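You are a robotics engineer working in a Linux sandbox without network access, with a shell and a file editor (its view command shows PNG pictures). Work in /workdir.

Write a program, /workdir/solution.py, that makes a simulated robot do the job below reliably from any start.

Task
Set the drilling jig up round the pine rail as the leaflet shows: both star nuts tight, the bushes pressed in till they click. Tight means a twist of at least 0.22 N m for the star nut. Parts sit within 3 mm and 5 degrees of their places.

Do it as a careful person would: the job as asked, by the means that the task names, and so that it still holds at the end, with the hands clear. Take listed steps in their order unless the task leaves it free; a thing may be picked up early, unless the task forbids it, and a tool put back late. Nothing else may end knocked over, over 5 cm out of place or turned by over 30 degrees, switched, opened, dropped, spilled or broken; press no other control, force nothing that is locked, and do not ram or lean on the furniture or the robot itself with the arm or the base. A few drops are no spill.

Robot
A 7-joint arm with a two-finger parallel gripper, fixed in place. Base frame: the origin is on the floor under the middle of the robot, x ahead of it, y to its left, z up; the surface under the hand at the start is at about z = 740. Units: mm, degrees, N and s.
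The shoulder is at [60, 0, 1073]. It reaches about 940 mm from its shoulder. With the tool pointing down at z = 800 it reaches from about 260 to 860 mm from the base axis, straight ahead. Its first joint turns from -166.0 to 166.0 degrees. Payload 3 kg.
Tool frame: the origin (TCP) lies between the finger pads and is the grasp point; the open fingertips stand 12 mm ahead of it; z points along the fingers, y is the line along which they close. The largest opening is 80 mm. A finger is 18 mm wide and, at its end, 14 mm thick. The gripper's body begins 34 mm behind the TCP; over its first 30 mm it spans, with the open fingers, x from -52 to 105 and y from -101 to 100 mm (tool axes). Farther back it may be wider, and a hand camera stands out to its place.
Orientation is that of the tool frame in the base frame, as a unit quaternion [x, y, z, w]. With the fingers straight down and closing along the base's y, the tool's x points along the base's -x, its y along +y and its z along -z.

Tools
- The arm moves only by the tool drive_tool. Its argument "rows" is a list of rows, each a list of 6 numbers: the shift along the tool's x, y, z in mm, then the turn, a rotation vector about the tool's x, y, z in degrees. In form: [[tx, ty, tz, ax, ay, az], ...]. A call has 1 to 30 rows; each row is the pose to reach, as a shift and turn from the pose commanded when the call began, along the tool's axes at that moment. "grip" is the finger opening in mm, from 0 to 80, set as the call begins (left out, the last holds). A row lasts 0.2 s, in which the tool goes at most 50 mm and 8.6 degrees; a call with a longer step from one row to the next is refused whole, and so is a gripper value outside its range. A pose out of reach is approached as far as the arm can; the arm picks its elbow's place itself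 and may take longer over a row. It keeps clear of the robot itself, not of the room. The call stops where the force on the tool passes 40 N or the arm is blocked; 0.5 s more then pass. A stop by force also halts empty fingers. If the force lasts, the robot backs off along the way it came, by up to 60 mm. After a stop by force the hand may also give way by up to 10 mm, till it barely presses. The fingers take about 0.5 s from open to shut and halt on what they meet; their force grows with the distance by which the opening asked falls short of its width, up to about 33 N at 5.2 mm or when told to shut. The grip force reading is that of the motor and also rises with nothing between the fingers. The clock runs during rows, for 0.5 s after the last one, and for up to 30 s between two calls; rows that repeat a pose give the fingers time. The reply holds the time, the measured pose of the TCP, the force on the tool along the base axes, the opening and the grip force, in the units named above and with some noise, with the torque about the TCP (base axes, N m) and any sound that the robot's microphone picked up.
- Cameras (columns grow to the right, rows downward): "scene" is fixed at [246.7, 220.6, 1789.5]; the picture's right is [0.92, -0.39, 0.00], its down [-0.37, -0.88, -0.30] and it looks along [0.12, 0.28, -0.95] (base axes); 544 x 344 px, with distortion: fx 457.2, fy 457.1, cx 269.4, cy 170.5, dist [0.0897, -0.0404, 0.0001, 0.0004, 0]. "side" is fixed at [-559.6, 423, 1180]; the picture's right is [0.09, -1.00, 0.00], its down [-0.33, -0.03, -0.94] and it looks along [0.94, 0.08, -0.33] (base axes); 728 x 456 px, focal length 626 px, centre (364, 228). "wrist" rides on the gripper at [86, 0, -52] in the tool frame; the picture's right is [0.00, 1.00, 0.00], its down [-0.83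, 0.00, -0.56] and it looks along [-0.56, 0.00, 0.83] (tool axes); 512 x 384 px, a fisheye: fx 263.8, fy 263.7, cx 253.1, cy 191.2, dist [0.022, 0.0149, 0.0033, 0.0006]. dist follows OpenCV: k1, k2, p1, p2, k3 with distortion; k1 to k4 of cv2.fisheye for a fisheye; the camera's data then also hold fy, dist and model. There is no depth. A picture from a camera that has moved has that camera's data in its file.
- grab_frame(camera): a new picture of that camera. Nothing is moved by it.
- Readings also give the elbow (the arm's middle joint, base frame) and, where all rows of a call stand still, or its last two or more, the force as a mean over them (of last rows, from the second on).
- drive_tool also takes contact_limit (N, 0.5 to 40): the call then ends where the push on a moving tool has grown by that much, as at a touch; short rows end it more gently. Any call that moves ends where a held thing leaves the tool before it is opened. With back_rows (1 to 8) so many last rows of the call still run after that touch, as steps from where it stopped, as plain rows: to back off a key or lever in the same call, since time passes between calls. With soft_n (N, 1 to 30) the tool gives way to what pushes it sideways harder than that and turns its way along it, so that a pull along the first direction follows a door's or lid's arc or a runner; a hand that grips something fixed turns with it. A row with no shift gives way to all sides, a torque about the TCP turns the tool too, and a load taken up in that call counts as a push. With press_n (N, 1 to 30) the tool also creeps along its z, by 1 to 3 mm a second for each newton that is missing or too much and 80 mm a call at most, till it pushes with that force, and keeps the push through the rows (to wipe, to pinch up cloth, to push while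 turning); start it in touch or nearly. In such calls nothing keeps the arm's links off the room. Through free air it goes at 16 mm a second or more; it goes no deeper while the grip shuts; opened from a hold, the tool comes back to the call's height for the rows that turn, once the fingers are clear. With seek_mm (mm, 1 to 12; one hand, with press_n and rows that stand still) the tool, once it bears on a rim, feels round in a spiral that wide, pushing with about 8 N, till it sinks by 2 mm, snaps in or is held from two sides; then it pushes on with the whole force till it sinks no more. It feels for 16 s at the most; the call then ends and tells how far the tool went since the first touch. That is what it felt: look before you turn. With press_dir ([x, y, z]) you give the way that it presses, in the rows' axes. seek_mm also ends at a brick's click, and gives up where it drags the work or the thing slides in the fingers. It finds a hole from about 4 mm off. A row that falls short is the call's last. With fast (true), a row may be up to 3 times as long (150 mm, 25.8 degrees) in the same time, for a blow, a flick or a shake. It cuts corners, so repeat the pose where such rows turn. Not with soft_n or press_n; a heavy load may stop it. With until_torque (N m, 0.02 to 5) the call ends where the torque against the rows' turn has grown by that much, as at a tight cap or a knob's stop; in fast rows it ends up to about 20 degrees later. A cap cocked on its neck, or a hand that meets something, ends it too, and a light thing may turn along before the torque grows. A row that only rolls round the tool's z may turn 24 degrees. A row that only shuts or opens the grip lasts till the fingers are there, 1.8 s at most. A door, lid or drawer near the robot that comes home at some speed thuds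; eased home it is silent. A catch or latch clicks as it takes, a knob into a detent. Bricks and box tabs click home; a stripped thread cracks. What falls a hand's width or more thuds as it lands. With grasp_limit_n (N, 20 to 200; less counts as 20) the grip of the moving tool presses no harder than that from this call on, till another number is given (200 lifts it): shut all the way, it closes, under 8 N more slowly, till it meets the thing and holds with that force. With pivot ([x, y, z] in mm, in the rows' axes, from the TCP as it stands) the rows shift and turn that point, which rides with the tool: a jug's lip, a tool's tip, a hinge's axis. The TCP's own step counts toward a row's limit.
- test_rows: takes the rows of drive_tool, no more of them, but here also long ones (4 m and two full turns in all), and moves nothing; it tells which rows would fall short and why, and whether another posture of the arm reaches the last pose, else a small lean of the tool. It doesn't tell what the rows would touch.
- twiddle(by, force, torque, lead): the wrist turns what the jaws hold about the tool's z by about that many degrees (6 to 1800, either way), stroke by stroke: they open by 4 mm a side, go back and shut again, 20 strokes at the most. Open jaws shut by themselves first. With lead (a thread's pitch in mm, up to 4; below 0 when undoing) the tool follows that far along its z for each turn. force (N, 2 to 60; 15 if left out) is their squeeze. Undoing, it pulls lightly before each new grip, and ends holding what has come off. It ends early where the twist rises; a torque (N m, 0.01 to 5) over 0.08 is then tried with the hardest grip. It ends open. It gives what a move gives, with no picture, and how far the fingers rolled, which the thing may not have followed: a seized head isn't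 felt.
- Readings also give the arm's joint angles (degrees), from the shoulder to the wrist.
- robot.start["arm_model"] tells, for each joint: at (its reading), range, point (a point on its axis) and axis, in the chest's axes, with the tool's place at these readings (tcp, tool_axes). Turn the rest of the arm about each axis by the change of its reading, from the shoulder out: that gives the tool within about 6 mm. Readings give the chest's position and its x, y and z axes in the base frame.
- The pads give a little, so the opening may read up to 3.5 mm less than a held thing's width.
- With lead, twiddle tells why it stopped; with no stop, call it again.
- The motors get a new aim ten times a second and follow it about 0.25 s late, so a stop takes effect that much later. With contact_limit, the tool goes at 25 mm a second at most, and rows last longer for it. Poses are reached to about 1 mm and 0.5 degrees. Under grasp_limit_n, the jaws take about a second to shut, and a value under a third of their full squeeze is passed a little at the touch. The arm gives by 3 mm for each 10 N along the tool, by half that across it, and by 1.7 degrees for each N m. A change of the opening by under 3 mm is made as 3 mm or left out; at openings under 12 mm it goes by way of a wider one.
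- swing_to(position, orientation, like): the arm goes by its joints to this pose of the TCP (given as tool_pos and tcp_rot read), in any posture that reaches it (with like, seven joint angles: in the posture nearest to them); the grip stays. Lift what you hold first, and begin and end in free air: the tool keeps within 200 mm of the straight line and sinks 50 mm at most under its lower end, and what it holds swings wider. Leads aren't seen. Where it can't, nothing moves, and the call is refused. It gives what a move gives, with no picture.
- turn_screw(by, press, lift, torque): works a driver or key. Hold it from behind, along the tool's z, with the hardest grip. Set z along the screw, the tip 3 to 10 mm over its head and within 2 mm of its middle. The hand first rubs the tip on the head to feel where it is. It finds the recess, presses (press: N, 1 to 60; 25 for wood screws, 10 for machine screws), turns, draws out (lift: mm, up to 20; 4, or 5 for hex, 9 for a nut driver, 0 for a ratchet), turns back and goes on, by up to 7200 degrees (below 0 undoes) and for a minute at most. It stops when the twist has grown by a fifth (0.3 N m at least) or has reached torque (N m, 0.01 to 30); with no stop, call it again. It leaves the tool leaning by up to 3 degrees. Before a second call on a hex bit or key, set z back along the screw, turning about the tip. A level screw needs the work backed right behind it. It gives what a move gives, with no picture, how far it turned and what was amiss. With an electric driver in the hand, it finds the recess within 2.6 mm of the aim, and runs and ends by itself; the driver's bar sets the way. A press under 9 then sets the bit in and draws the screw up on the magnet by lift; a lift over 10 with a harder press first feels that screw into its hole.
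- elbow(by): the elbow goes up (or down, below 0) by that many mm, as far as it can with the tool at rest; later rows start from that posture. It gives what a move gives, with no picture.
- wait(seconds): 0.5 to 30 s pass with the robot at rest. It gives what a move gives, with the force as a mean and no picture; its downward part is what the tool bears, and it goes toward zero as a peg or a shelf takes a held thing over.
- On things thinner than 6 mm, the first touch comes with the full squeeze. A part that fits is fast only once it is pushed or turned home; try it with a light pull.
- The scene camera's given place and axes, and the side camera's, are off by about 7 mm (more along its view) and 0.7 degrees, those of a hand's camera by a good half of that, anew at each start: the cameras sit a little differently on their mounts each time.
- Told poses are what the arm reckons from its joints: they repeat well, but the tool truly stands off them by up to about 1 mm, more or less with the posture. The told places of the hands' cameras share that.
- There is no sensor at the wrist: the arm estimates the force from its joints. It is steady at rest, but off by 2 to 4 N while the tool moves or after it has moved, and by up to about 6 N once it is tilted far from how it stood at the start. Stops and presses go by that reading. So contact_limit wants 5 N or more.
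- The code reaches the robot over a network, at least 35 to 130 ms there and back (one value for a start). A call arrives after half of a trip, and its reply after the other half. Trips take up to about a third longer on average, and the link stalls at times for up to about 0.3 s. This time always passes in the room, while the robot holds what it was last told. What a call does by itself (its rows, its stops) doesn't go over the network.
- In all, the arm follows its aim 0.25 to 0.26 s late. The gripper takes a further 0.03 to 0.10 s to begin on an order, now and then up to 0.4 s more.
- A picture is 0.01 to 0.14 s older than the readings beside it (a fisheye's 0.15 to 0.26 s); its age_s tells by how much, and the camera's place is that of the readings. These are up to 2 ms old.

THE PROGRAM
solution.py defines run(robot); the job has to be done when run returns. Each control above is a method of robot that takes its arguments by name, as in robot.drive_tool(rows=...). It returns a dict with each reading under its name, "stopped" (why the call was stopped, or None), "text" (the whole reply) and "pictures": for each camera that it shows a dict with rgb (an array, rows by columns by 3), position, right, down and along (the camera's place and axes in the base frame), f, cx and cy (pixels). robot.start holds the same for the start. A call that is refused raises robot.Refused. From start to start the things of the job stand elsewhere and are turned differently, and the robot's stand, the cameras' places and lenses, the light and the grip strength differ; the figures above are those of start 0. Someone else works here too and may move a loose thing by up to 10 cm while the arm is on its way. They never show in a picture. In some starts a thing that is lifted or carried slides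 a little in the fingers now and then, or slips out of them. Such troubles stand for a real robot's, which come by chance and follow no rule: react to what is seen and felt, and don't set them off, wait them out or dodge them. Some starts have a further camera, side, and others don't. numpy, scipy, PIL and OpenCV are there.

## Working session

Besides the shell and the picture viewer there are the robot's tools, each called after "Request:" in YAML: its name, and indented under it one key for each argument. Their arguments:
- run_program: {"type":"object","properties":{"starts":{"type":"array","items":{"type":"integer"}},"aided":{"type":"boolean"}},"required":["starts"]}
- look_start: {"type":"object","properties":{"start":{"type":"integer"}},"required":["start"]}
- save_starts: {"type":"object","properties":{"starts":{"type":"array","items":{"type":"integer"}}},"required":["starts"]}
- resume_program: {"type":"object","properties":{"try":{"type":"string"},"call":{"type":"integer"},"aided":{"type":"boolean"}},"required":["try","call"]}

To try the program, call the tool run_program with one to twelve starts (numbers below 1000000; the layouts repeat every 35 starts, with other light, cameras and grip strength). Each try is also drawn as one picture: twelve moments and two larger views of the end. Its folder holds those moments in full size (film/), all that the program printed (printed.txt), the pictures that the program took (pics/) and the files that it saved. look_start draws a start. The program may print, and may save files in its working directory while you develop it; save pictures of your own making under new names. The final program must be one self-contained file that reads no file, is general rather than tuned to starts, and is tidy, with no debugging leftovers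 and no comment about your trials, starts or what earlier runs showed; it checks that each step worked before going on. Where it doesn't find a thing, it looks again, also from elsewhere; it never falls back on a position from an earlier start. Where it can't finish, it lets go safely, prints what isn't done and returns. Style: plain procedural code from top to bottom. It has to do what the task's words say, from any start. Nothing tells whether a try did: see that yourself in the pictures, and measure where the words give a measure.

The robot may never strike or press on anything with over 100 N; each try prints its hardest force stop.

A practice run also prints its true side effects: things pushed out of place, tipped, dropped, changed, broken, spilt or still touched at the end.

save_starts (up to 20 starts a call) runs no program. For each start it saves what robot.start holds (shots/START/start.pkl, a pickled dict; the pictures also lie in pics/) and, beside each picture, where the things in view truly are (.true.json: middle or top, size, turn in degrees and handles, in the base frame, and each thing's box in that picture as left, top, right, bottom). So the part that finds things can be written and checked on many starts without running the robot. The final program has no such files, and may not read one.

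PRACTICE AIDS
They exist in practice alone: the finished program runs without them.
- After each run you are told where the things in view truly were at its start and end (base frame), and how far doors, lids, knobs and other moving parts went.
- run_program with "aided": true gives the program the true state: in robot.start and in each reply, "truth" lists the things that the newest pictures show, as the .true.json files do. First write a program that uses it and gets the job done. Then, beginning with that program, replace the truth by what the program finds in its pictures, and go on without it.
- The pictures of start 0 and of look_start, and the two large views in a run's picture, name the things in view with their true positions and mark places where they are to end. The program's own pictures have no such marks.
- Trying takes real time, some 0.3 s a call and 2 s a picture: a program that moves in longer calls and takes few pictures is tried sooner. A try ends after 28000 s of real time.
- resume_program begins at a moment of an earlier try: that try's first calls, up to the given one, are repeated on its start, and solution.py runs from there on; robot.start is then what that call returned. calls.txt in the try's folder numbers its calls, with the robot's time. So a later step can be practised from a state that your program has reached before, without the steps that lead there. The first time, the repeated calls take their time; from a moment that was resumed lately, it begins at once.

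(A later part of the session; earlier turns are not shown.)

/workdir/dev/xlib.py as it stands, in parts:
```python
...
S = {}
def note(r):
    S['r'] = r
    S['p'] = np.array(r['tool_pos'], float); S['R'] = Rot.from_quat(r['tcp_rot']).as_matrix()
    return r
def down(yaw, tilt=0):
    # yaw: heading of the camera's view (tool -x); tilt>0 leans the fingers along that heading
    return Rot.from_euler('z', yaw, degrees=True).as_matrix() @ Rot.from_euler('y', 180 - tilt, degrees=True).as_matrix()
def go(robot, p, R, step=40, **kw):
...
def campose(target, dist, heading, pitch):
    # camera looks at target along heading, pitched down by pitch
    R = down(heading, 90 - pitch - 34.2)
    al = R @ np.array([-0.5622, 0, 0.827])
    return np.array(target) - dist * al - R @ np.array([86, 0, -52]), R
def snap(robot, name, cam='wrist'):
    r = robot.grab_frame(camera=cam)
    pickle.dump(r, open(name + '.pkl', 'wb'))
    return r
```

View /workdir/dev/t.png

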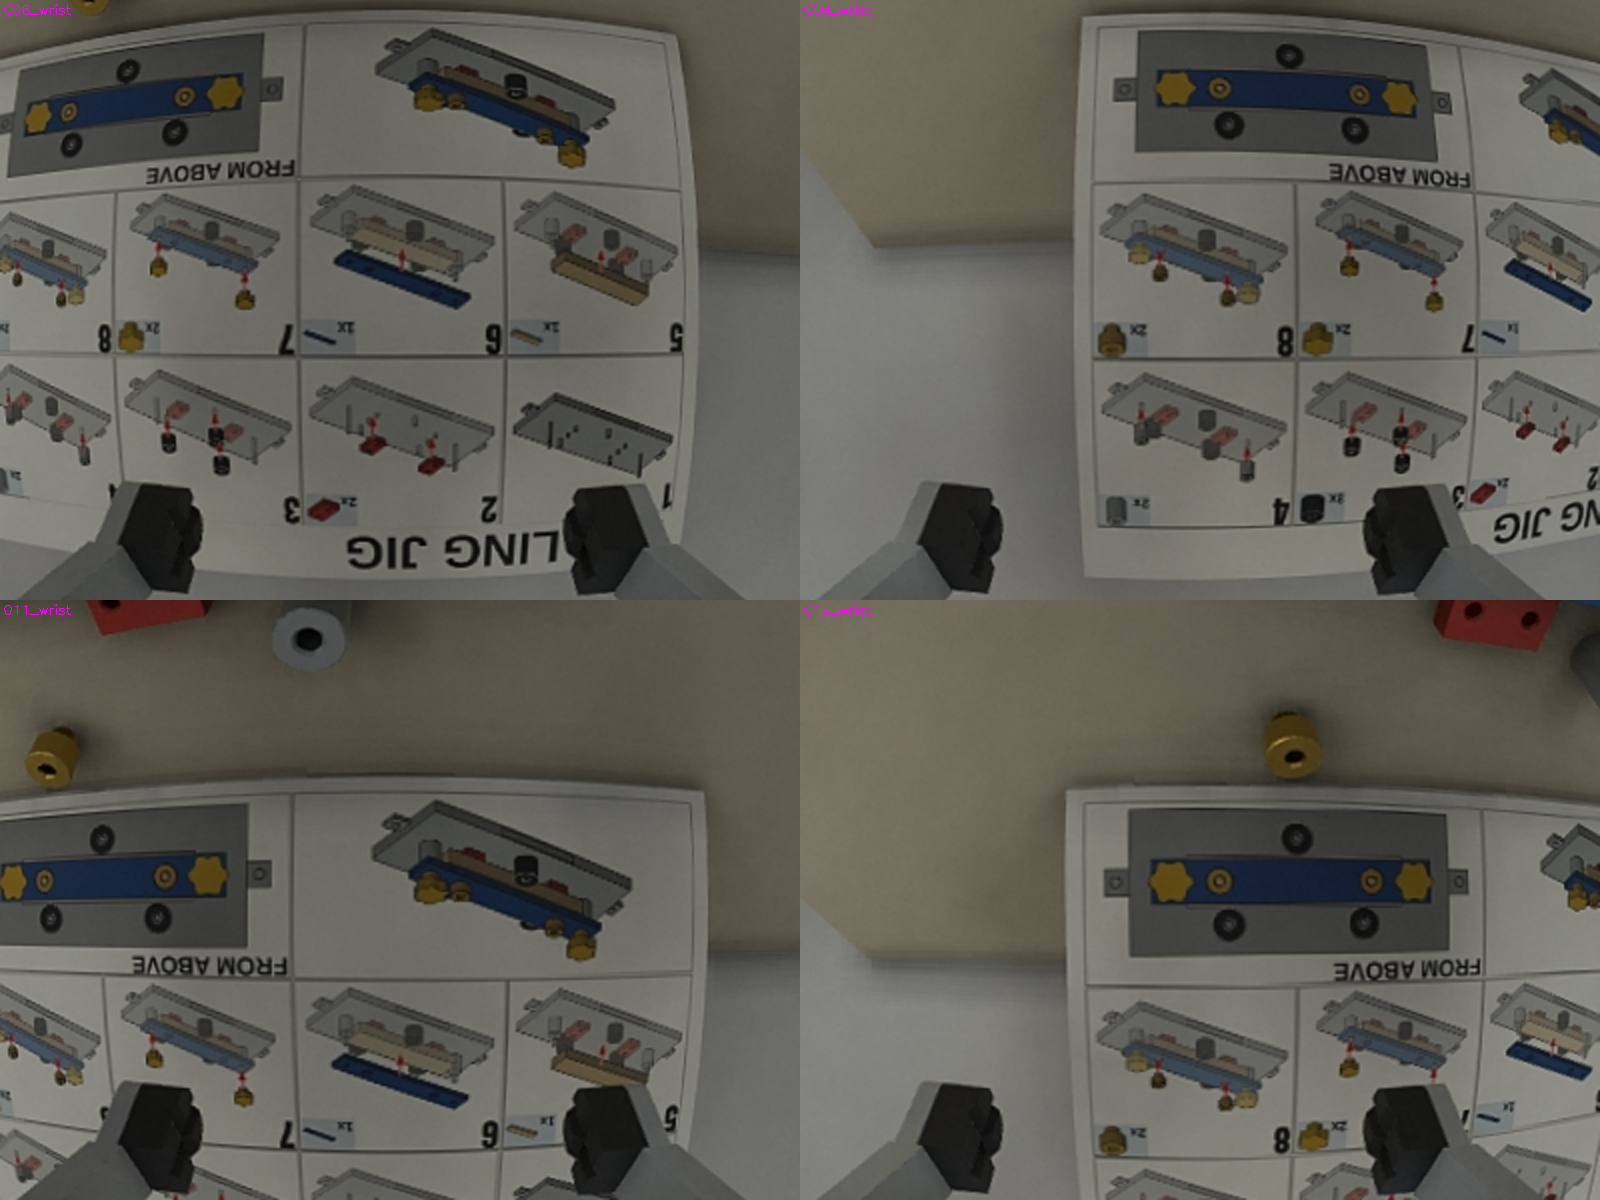

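View /workdir/dev/t2.png

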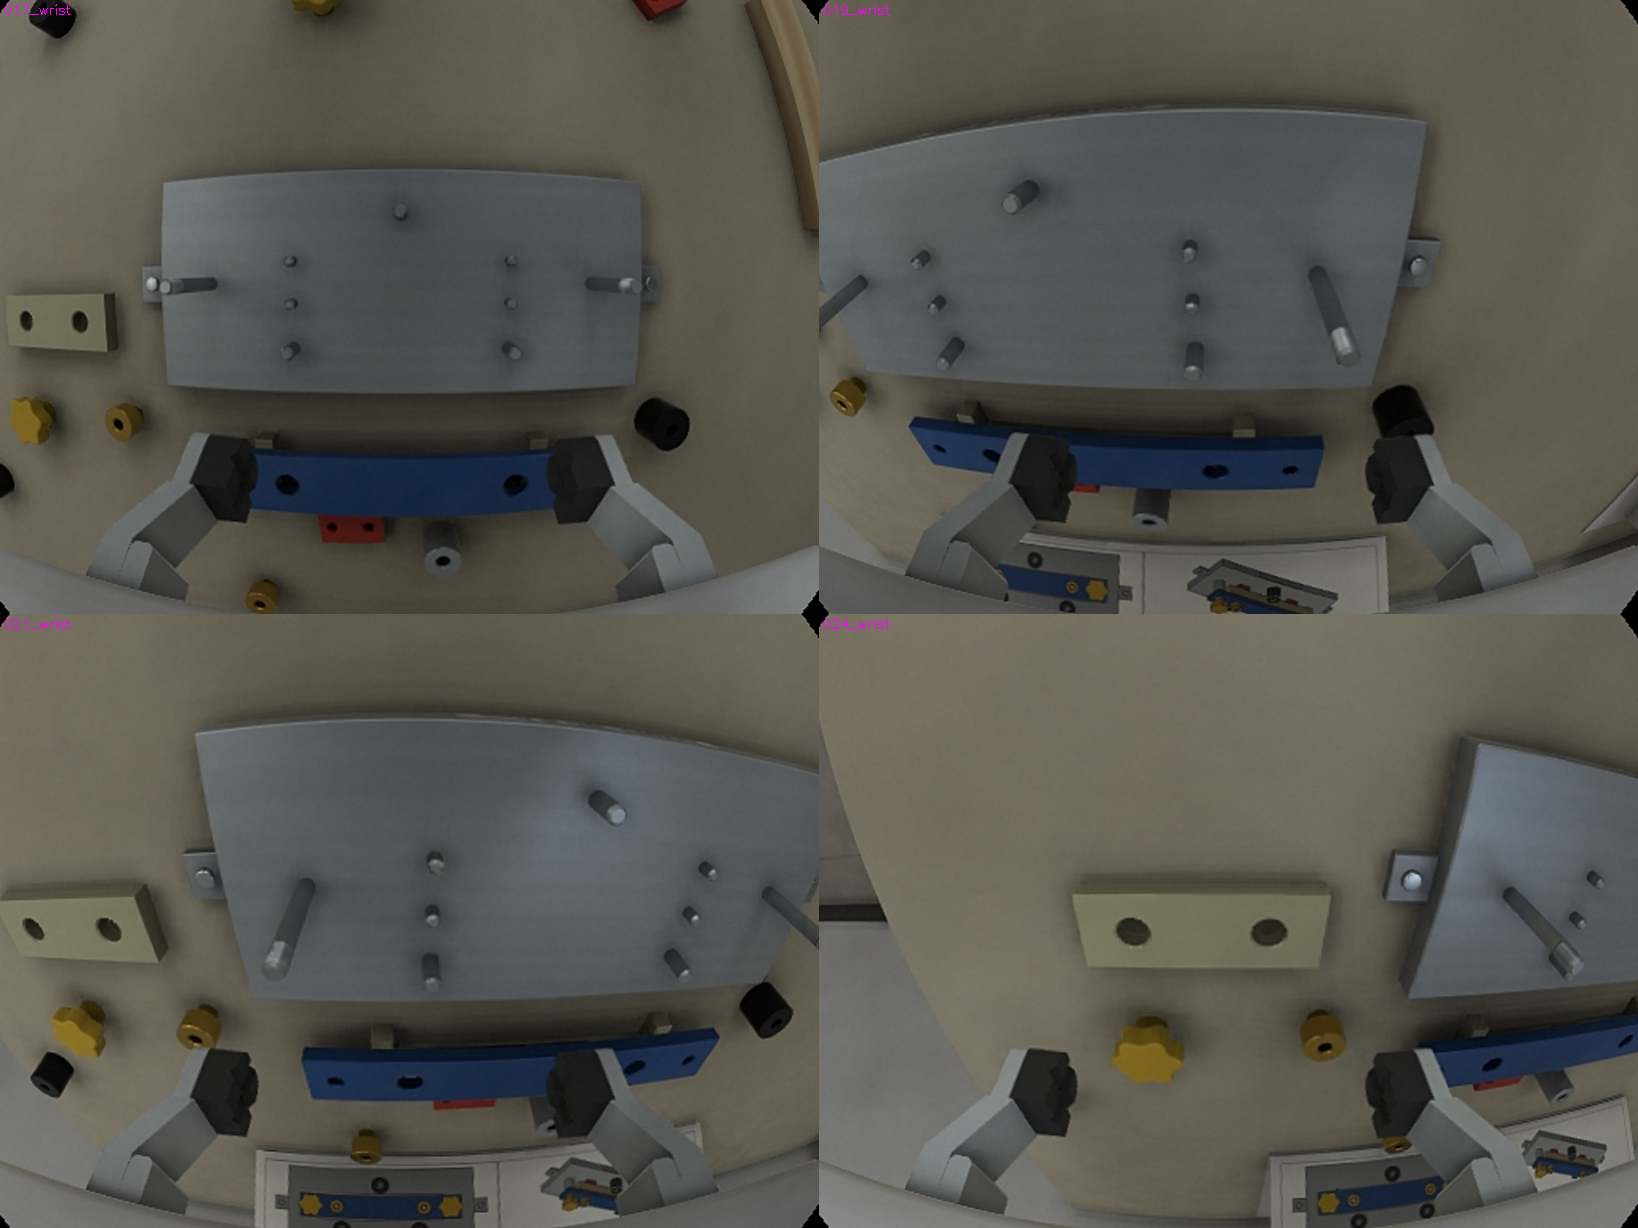

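```bash
cd /workdir; cat > dev/x2.py <<'E'
def run(robot):
    note(robot.start)
    go(robot, [520, 5, 1000], down(0))
    k = 0
    C = np.array([595, 5, 752.])
    for head, pitch, d, off in [(0, 56, 220, 0), (0, 30, 230, 0), (60, 56, 200, 0), (110, 56, 200, -50), (170, 56, 220, 0), (170, 35, 240, 0), (110, 80, 220, 0),(0, 80, 200, 0), (-50, 56, 200, 0), (-100, 56, 200, 50), (-100, 35, 250, 50), (0, 56, 330, 0)]:
        p, R = campose(C + [0, off, 0], d, head, pitch)
        p[2] = max(p[2], 850)
        go(robot, p, R); snap(robot, 'cal%02d' % k); k += 1
    for name, xy in [('pad', (363, 198)), ('stop', (359, -278)), ('nut', (392, -48)), ('bush', (675, -186)), ('sleeve', (581, 414))]:
        go(robot, [*S['p'][:2], 900], S['R'])
        h = np.degrees(np.arctan2(xy[1], xy[0] - 60))
        go(robot, [*xy, 900], down(h))
        go(robot, [xy[0] + 35 * np.cos(np.radians(h)), xy[1] + 35 * np.sin(np.radians(h)), 795], down(h)); snap(robot, name + '0')
        go(robot, [*xy, 795], down(h)); snap(robot, name + '1')
    go(robot, [*S['p'][:2], 900], S['R'])
    go(robot, [600, 0, 900], down(0))
    for yaw, sg in ((0, 1), (90, 0), (170, -1)):
      for tilt in (0, 10, 20, 30, 40, 50, 60):
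        if sg == 0 and tilt: continue
        R = down(yaw if yaw < 170 else 180, sg * tilt)
        if yaw == 170 and tilt == 0: go(robot, [600, 0, 900], down(90)); go(robot, [600, 0, 900], down(179))
        d = S['R'].T @ (np.array([1000, 0, 765]) - S['p']); w = Rot.from_matrix(S['R'].T @ R).as_rotvec(degrees=True)
        d0 = S['R'].T @ (np.array([700, 0, 765]) - S['p'])
        r = robot.test_rows(rows=[list(map(float, np.r_[d0, w])), list(map(float, np.r_[d, w]))])
        print(yaw, tilt, r['text'])
E
cat dev/xlib.py dev/x2.py > solution.py
```

```text
(no output)
```

Request:
run_program:
  starts: [2]

```text
start 2: the program ran to its end; ended at 71 s after 74 calls; force stops 0; side effects: none; picture: runs/005_start2/film.png
truly, at the start (base frame, mm): rest pad middle [742.0, -29.0, 746.0], turned -178.0 degrees; rest pad middle [363.0, 198.0, 746.0], turned 33.0 degrees; round locating stop middle [756.0, -366.0, 753.0], turned 15.0 degrees; round locating stop middle [359.0, -278.0, 753.0], turned 62.0 degrees; round locating stop middle [676.0, 181.0, 753.0], turned 17.0 degrees; pine rail blank middle [432.0, 338.0, 750.0], turned -169.0 degrees; spacer sleeve middle [756.0, 31.0, 756.0], turned 91.0 degrees; spacer sleeve middle [581.0, 414.0, 756.0], turned -87.0 degrees; drill plate middle [705.0, 5.0, 759.0], turned -90.0 degrees; drill bush middle [675.0, -186.0, 751.0], turned 126.0 degrees; drill bush middle [812.0, -98.0, 751.0], turned -19.0 degrees; star nut middle [683.0, -281.0, 754.0], turned -86.0 degrees; star nut middle [392.0, -48.0, 754.0], turned 133.0 degrees
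truly, at the end (base frame, mm): rest pad middle [742.0, -29.0, 746.0], turned -178.0 degrees; rest pad middle [363.0, 198.0, 746.0], turned 33.0 degrees; round locating stop middle [756.0, -366.0, 753.0], turned 15.0 degrees; round locating stop middle [359.0, -278.0, 753.0], turned 62.0 degrees; round locating stop middle [676.0, 181.0, 753.0], turned 17.0 degrees; pine rail blank middle [432.0, 338.0, 750.0], turned -169.0 degrees; spacer sleeve middle [756.0, 31.0, 756.0], turned 91.0 degrees; spacer sleeve middle [581.0, 414.0, 756.0], turned -87.0 degrees; drill plate middle [705.0, 5.0, 759.0], turned -90.0 degrees; drill bush middle [675.0, -186.0, 751.0], turned 126.0 degrees; drill bush middle [812.0, -98.0, 751.0], turned -19.0 degrees; star nut middle [683.0, -281.0, 754.0], turned -86.0 degrees; star nut middle [392.0, -48.0, 754.0], turned 133.0 degrees; jig leaflet middle [943.0, 12.0, 873.0], turned -90.0 degrees
, 2 at its end (1 is at the shoulder); short by 109.0 mm and 0.0 degrees; no clear posture reaches the last pose from here)
0 20 would fall short: row 2 (row 2: joint 1, 2 at its end (1 is at the shoulder); short by 84.0 mm and 0.0 degrees; no clear posture reaches the last pose from here)
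0 30 would fall short: row 2 (row 2: joint 1, 2 at its end (1 is at the shoulder); short by 65.0 mm and 0.0 degrees; no clear posture reaches the last pose from here)
0 40 would fall short: row 2 (row 2: joint 1, 2 at its end (1 is at the shoulder); short by 54.0 mm and 0.0 degrees; no clear posture reaches the last pose from here)
0 50 would fall short: row 2 (row 2: joint 1, 2 at its end (1 is at the shoulder); short by 53.0 mm and 0.0 degrees; no clear posture reaches the last pose from here)
0 60 would fall short: row 1, 2 (row 1: joint 2, 5 at its end (1 is at the shoulder); short by 11.0 mm and 5.0 degrees; no clear posture reaches the last pose from here)
90 0 would fall short: row 2 (row 2: joint 1, 2 at its end (1 is at the shoulder); short by 141.0 mm and 0.0 degrees; no clear posture reaches the last pose from here)
go [600.   0. 900.] -> [600.1, 1.7, 900.3] None [103.8, -80.4, -89.5, 122.7, -81.6, 85.1, -44.1]
go [600.   0. 900.] -> [599.9, 0.2, 899.4] None [103.8, -80.8, -89.4, 122.6, -81.8, 85.7, -133.1]
170 0 would fall short: row 2 (row 2: joint 1 at its end (1 is at the shoulder); short by 141.0 mm and 0.0 degrees; no clear posture reaches the last pose from here)
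170 10 would fall short: row 2 (row 2: joint 1 at its end (1 is at the shoulder); short by 110.0 mm and 0.0 degrees; no clear posture reaches the last pose from here)
170 20 would fall short: row 2 (row 2: joint 1, 2 at its end (1 is at the shoulder); short by 83.0 mm and 0.0 degrees; no clear posture reaches the last pose from here)
170 30 would fall short: row 2 (row 2: joint 1, 2 at its end (1 is at the shoulder); short by 64.0 mm and 0.0 degrees; no clear posture reaches the last pose from here)
170 40 would fall short: row 2 (row 2: joint 1, 2 at its end (1 is at the shoulder); short by 54.0 mm and 0.0 degrees; no clear posture reaches the last pose from here)
170 50 would fall short: row 2 (row 2: joint 2 at its end (1 is at the shoulder); short by 56.0 mm and 0.0 degrees; no clear posture reaches the last pose from here)
170 60 would fall short: row 1, 2 (row 1: joint 5 at its end (1 is at the shoulder); short by 13.0 mm and 5.0 degrees; no clear posture reaches the last pose from here)
```

```bash
cd /workdir; R=$(ls -d runs/* | tail -1); echo $R; cut -c1-250 $R/printed.txt | tail -60 | grep -v "None \[" ; python3 - <<E
import pickle,cv2,numpy as np
ims=[]
for n in ['pad','stop','nut','bush','sleeve']:
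    c=[]
    for k in '01':
        p=pickle.load(open('$R/'+n+k+'.pkl','rb'))['pictures']['wrist']
        y0=110 if k=='0' else 170
        c.append(cv2.resize(p['rgb'][y0:y0+130,190:320,::-1],None,fx=2.5,fy=2.5,interpolation=cv2.INTER_CUBIC))
    ims.append(np.vstack(c))
cv2.imwrite('dev/t.png',(255*(np.hstack(ims)/255)**0.7).astype(np.uint8))
E
```

```text
runs/005_start2
0 0 would fall short: row 2 (row 2: joint 1, 2 at its end (1 is at the shoulder); short by 141.0 mm and 0.0 degrees; no clear posture reaches the last pose from here)
0 10 would fall short: row 2 (row 2: joint 1, 2 at its end (1 is at the shoulder); short by 109.0 mm and 0.0 degrees; no clear posture reaches the last pose from here)
0 20 would fall short: row 2 (row 2: joint 1, 2 at its end (1 is at the shoulder); short by 84.0 mm and 0.0 degrees; no clear posture reaches the last pose from here)
0 30 would fall short: row 2 (row 2: joint 1, 2 at its end (1 is at the shoulder); short by 65.0 mm and 0.0 degrees; no clear posture reaches the last pose from here)
0 40 would fall short: row 2 (row 2: joint 1, 2 at its end (1 is at the shoulder); short by 54.0 mm and 0.0 degrees; no clear posture reaches the last pose from here)
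0 50 would fall short: row 2 (row 2: joint 1, 2 at its end (1 is at the shoulder); short by 53.0 mm and 0.0 degrees; no clear posture reaches the last pose from here)
0 60 would fall short: row 1, 2 (row 1: joint 2, 5 at its end (1 is at the shoulder); short by 11.0 mm and 5.0 degrees; no clear posture reaches the last pose from here)
90 0 would fall short: row 2 (row 2: joint 1, 2 at its end (1 is at the shoulder); short by 141.0 mm and 0.0 degrees; no clear posture reaches the last pose from here)
170 0 would fall short: row 2 (row 2: joint 1 at its end (1 is at the shoulder); short by 141.0 mm and 0.0 degrees; no clear posture reaches the last pose from here)
170 10 would fall short: row 2 (row 2: joint 1 at its end (1 is at the shoulder); short by 110.0 mm and 0.0 degrees; no clear posture reaches the last pose from here)
170 20 would fall short: row 2 (row 2: joint 1, 2 at its end (1 is at the shoulder); short by 83.0 mm and 0.0 degrees; no clear posture reaches the last pose from here)
170 30 would fall short: row 2 (row 2: joint 1, 2 at its end (1 is at the shoulder); short by 64.0 mm and 0.0 degrees; no clear posture reaches the last pose from here)
170 40 would fall short: row 2 (row 2: joint 1, 2 at its end (1 is at the shoulder); short by 54.0 mm and 0.0 degrees; no clear posture reaches the last pose from here)
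170 50 would fall short: row 2 (row 2: joint 2 at its end (1 is at the shoulder); short by 56.0 mm and 0.0 degrees; no clear posture reaches the last pose from here)
170 60 would fall short: row 1, 2 (row 1: joint 5 at its end (1 is at the shoulder); short by 13.0 mm and 5.0 degrees; no clear posture reaches the last pose from here)
```

View /workdir/dev/t.png

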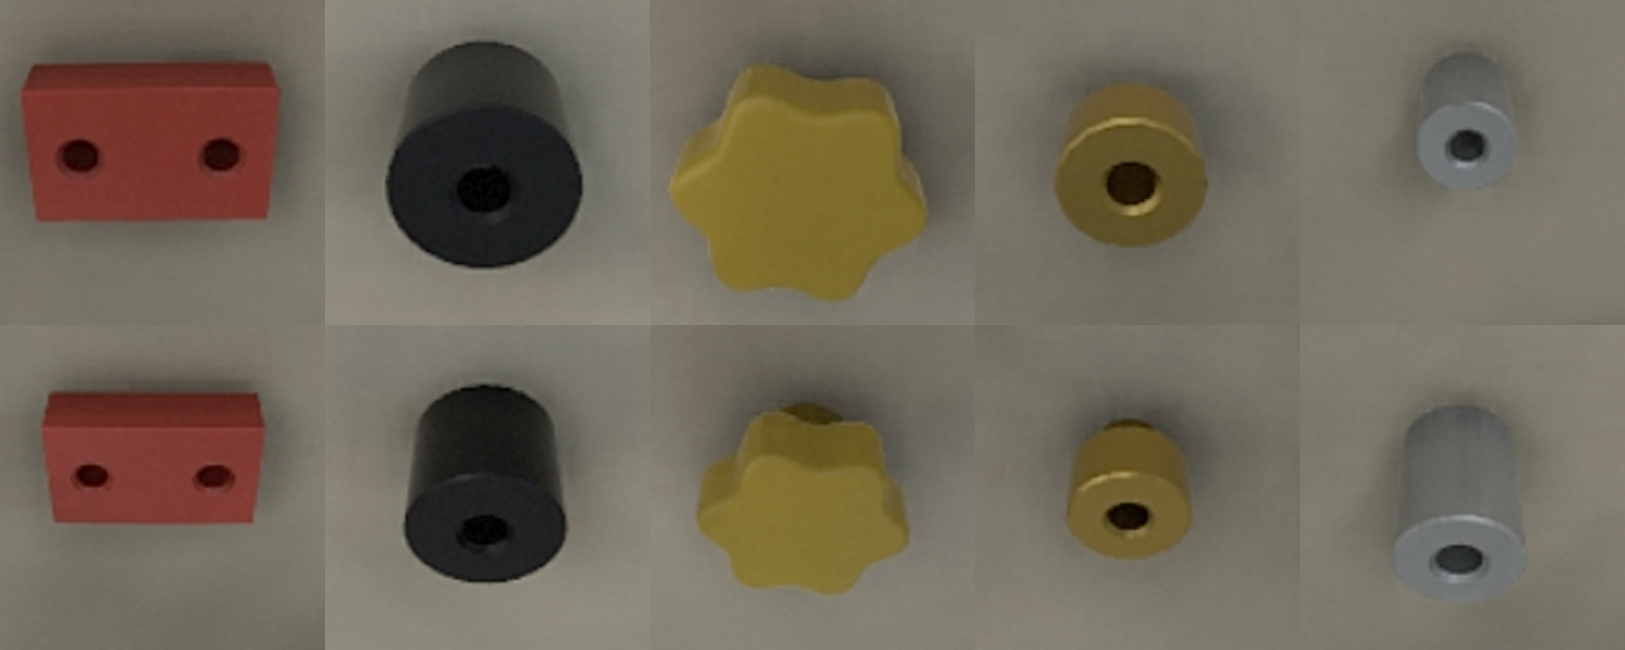

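```bash
cd /workdir; R=runs/005_start2; grep "^go" $R/printed.txt | cut -c1-200; python3 - <<E
import pickle,cv2,numpy as np
ims=[pickle.load(open('$R/cal%02d.pkl'%k,'rb'))['pictures']['wrist']['rgb'][:,:,::-1] for k in range(12)]
M=np.vstack([np.hstack(ims[i:i+3]) for i in range(0,12,3)])
cv2.imwrite('dev/t.png',(255*(M/255)**0.8).astype(np.uint8))
E
```

```text
go [ 520.    5. 1000.] -> [519.7, 5.2, 1000.4] None [10.8, -9.7, -10.1, 140.8, -2.1, 48.8, 2.0]
go [557.8   5.  882.1] -> [557.4, 4.1, 881.4] None [10.5, 10.2, -9.7, 137.7, 2.7, 32.6, -1.0]
go [495.9   5.  857.6] -> [495.7, 5.2, 857.7] None [-4.8, 8.8, 7.6, 163.1, 7.6, -18.2, -5.4]
go [582.  -17.6 865.5] -> [582.8, -17.9, 865.6] None [-42.3, 20.2, 39.0, 132.0, -23.0, 34.5, -45.9]
go [603.9 -69.5 865.5] -> [604.0, -68.7, 864.9] None [-52.6, 26.4, 44.6, 126.4, -30.5, 38.0, -96.5]
go [631.7  -1.5 882.1] -> [631.4, -1.5, 881.9] None [-54.1, 33.9, 55.6, 120.5, -40.2, 46.1, -143.2]
go [691.3 -12.  871.6] -> [691.4, -11.9, 871.1] None [-38.3, 52.5, 48.8, 85.8, -32.1, 79.7, -153.3]
go [588.5  22.8 886. ] -> [588.7, 21.8, 886.6] None [-29.9, 16.7, 36.5, 131.6, -54.5, 42.0, -60.8]
go [617.4   5.  866.3] -> [617.2, 5.6, 865.9] None [-24.2, 34.2, 27.8, 103.5, -14.9, 71.5, 10.9]
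go [578.3  25.  865.5] -> [578.3, 24.8, 865.8] None [-19.2, 15.8, 21.1, 133.8, -10.3, 31.6, 59.8]
go [599.5  80.6 865.5] -> [599.0, 81.3, 864.7] None [-6.9, 19.0, 15.1, 128.0, -8.9, 34.2, 115.0]
go [613.4 159.3 877.3] -> [613.4, 158.5, 878.2] None [57.5, 31.6, -39.6, 113.5, 2.7, 51.9, 118.6]
go [496.2   5.  973.3] -> [496.0, 5.9, 973.0] None [50.0, -16.3, -49.7, 146.2, -17.7, 45.9, 13.6]
go [496.    5.9 900. ] -> [496.6, 5.0, 900.0] None [55.2, -1.8, -54.9, 149.2, -2.9, 32.0, 2.5]
go [363. 198. 900.] -> [362.8, 199.4, 899.5] None [66.5, -14.9, -36.7, 162.2, -18.4, 31.1, 13.2]
go [392.3 217.1 795. ] -> [392.1, 216.5, 795.5] None [66.5, 15.4, -26.6, 154.1, 31.5, 13.9, -22.9]
go [363. 198. 795.] -> [363.5, 198.2, 794.3] None [67.9, 12.3, -27.0, 160.0, 30.5, 10.5, -22.0]
go [363.5 198.2 900. ] -> [363.3, 197.8, 900.1] None [72.7, -16.5, -44.2, 162.0, -22.5, 32.0, 15.8]
go [ 359. -278.  900.] -> [358.6, -278.0, 900.4] None [28.7, -17.5, -76.1, 153.0, -30.2, 35.6, 21.8]
go [ 384.6 -301.8  795. ] -> [385.7, -302.3, 794.6] None [84.3, -27.1, -135.4, 143.3, -49.4, 24.6, 35.2]
go [ 359. -278.  795.] -> [357.9, -278.2, 795.2] None [82.0, -22.6, -134.9, 149.9, -51.4, 20.8, 37.2]
go [ 357.9 -278.2  900. ] -> [358.4, -278.3, 900.2] None [28.4, -17.6, -76.0, 153.3, -31.2, 34.9, 22.3]
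go [392. -48. 900.] -> [391.4, -47.5, 900.0] None [37.1, -25.5, -53.6, 165.6, -36.6, 35.8, 25.4]
go [426.6 -53.  795. ] -> [426.8, -53.0, 794.5] None [38.1, 15.3, -36.7, 157.3, 42.0, 14.0, -30.7]
go [392. -48. 795.] -> [391.2, -48.5, 795.3] None [39.1, 11.2, -36.5, 163.5, 42.5, 10.1, -30.8]
go [391.2 -48.5 900. ] -> [391.7, -47.7, 899.5] None [39.3, -26.7, -56.4, 165.4, -39.0, 36.7, 27.2]
go [ 675. -186.  900.] -> [675.2, -186.0, 899.4] None [119.9, -40.1, -130.5, 103.8, -37.6, 54.2, 23.2]
go [ 708.5 -196.1  795. ] -> [708.4, -197.3, 794.0] None [128.6, -54.7, -139.1, 93.0, -44.1, 49.7, 24.4]
go [ 675. -186.  795.] -> [675.3, -184.7, 795.8] None [124.9, -50.2, -137.9, 102.5, -45.7, 45.8, 26.9]
go [ 675.3 -184.7  900. ] -> [675.6, -184.5, 900.2] None [119.5, -40.2, -130.0, 104.1, -37.7, 53.8, 22.8]
go [581. 414. 900.] -> [581.2, 414.5, 899.3] None [163.8, -66.1, -105.2, 95.2, -66.7, 74.1, 33.8]
go [608.4 435.8 795. ] -> [594.1, 421.7, 853.3] None [163.6, -93.9, -88.3, 90.6, -93.8, 91.7, 35.9]
go [581. 414. 795.] -> [580.7, 414.4, 794.5] None [162.6, -88.1, -100.2, 93.4, -88.7, 79.7, 37.5]
go [580.7 414.4 900. ] -> [581.1, 414.1, 900.2] None [161.6, -78.0, -95.3, 94.5, -78.3, 83.9, 36.7]
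go [600.   0. 900.] -> [600.9, -1.2, 901.5] None [103.9, -76.2, -90.9, 122.4, -78.8, 82.2, 45.5]
go [600.   0. 900.] -> [600.1, 1.7, 900.3] None [103.8, -80.4, -89.5, 122.7, -81.6, 85.1, -44.1]
go [600.   0. 900.] -> [599.9, 0.2, 899.4] None [103.8, -80.8, -89.4, 122.6, -81.8, 85.7, -133.1]
```

View /workdir/dev/t.png

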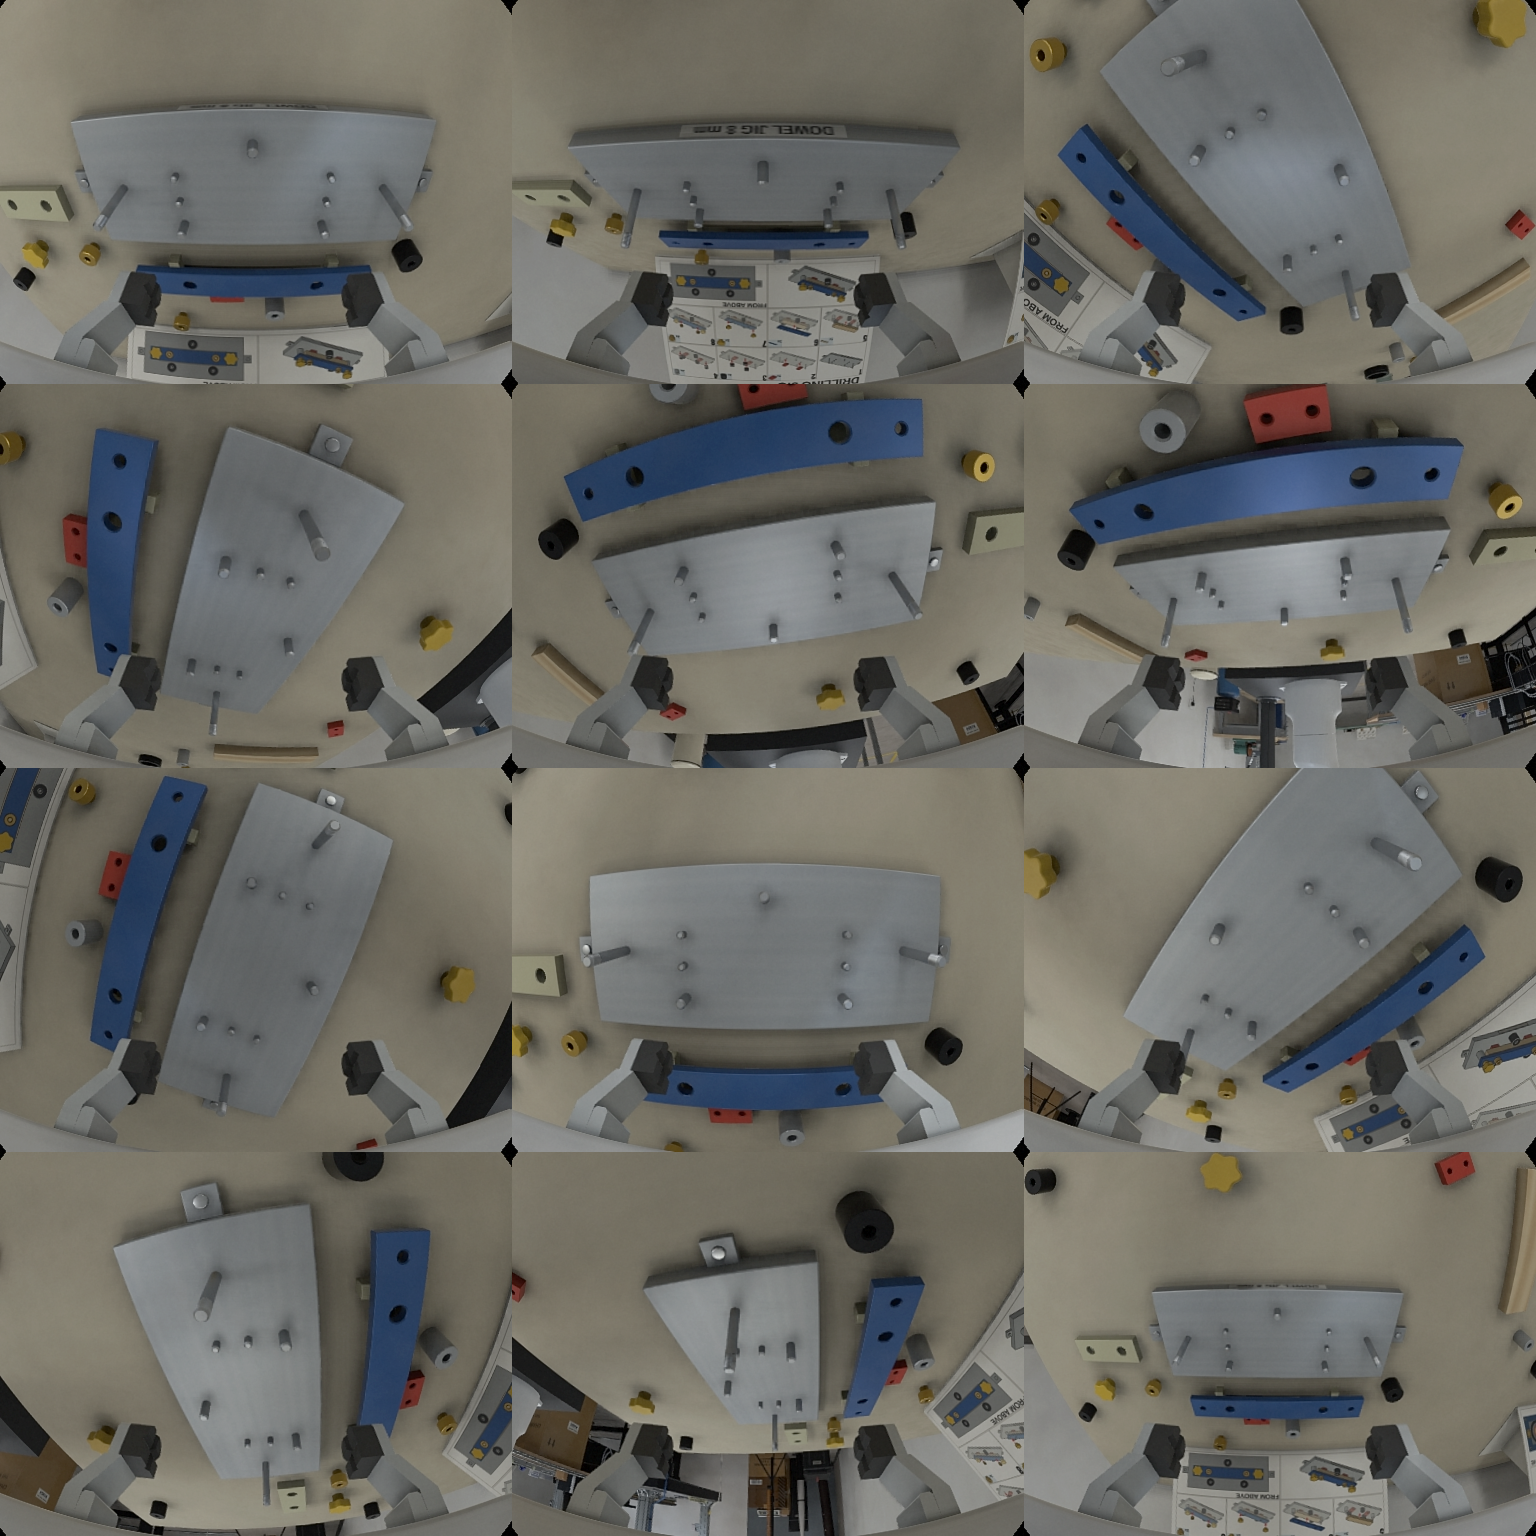

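```bash
cd /workdir; cat > dev/g0.py <<'E'
import pickle,cv2,numpy as np
from scipy.spatial.transform import Rotation as Rot
from scipy.optimize import least_squares
def proj(p,X,dR=np.eye(3),dt=np.zeros(3)):
    R=np.c_[p['right'],p['down'],p['along']]
    Y=(X-(p['position']+R@dt))@(R@dR)
    r=np.hypot(Y[...,0],Y[...,1])+1e-9;th=np.arctan2(r,Y[...,2]);k=p['dist'];t2=th*th
    d=th*(1+t2*(k[0]+t2*(k[1]+t2*(k[2]+t2*k[3]))))/r
    return np.stack([p['cx']+p['f']*d*Y[...,0],p['cy']+p['fy']*d*Y[...,1]],-1)
P=[pickle.load(open('runs/005_start2/cal%02d.pkl'%k,'rb'))['pictures']['wrist'] for k in range(12)]
if __name__=='__main__':
    print({k:v for k,v in P[0].items() if k!='rgb'})
    out=[]
    for k in (7,0,4):
        gx,gy=np.meshgrid(np.arange(-180,180,.25),np.arange(150,-80,-.25))
        X=np.stack([595+gy,5-gx,756+0*gx],-1)
        uv=proj(P[k],X).astype(np.float32)
        im=cv2.remap(P[k]['rgb'][:,:,::-1],uv[...,0],uv[...,1],cv2.INTER_CUBIC)[280:,:]
        im=np.clip(im*1.5,0,255).astype(np.uint8)
        for x in range(-160,161,20): cv2.line(im,((x+180)*4,0),((x+180)*4,12),(0,0,255));cv2.putText(im,str(x),((x+180)*4-10,25),0,.4,(0,0,255))
        for y in range(-60,80,20): cv2.line(im,(0,(80-y)*4),(12,(80-y)*4),(0,0,255));cv2.putText(im,str(y),(14,(80-y)*4+4),0,.4,(0,0,255))
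        out.append(im)
    cv2.imwrite('dev/t.png',np.vstack(out[:2]))
E
python3 dev/g0.py
```

```text
{'position': array([471.3,   4.4, 935.1]), 'right': array([ 0.0071,  1.    , -0.0033]), 'down': array([ 0.8304, -0.0041,  0.557 ]), 'along': array([ 0.557 , -0.0067, -0.8305]), 'f': 263.8, 'cx': 253.1, 'cy': 191.2, 'fy': 263.7, 'dist': array([0.022 , 0.0149, 0.0033, 0.0006]), 'model': 'fisheye', 'age_s': 0.232}
```

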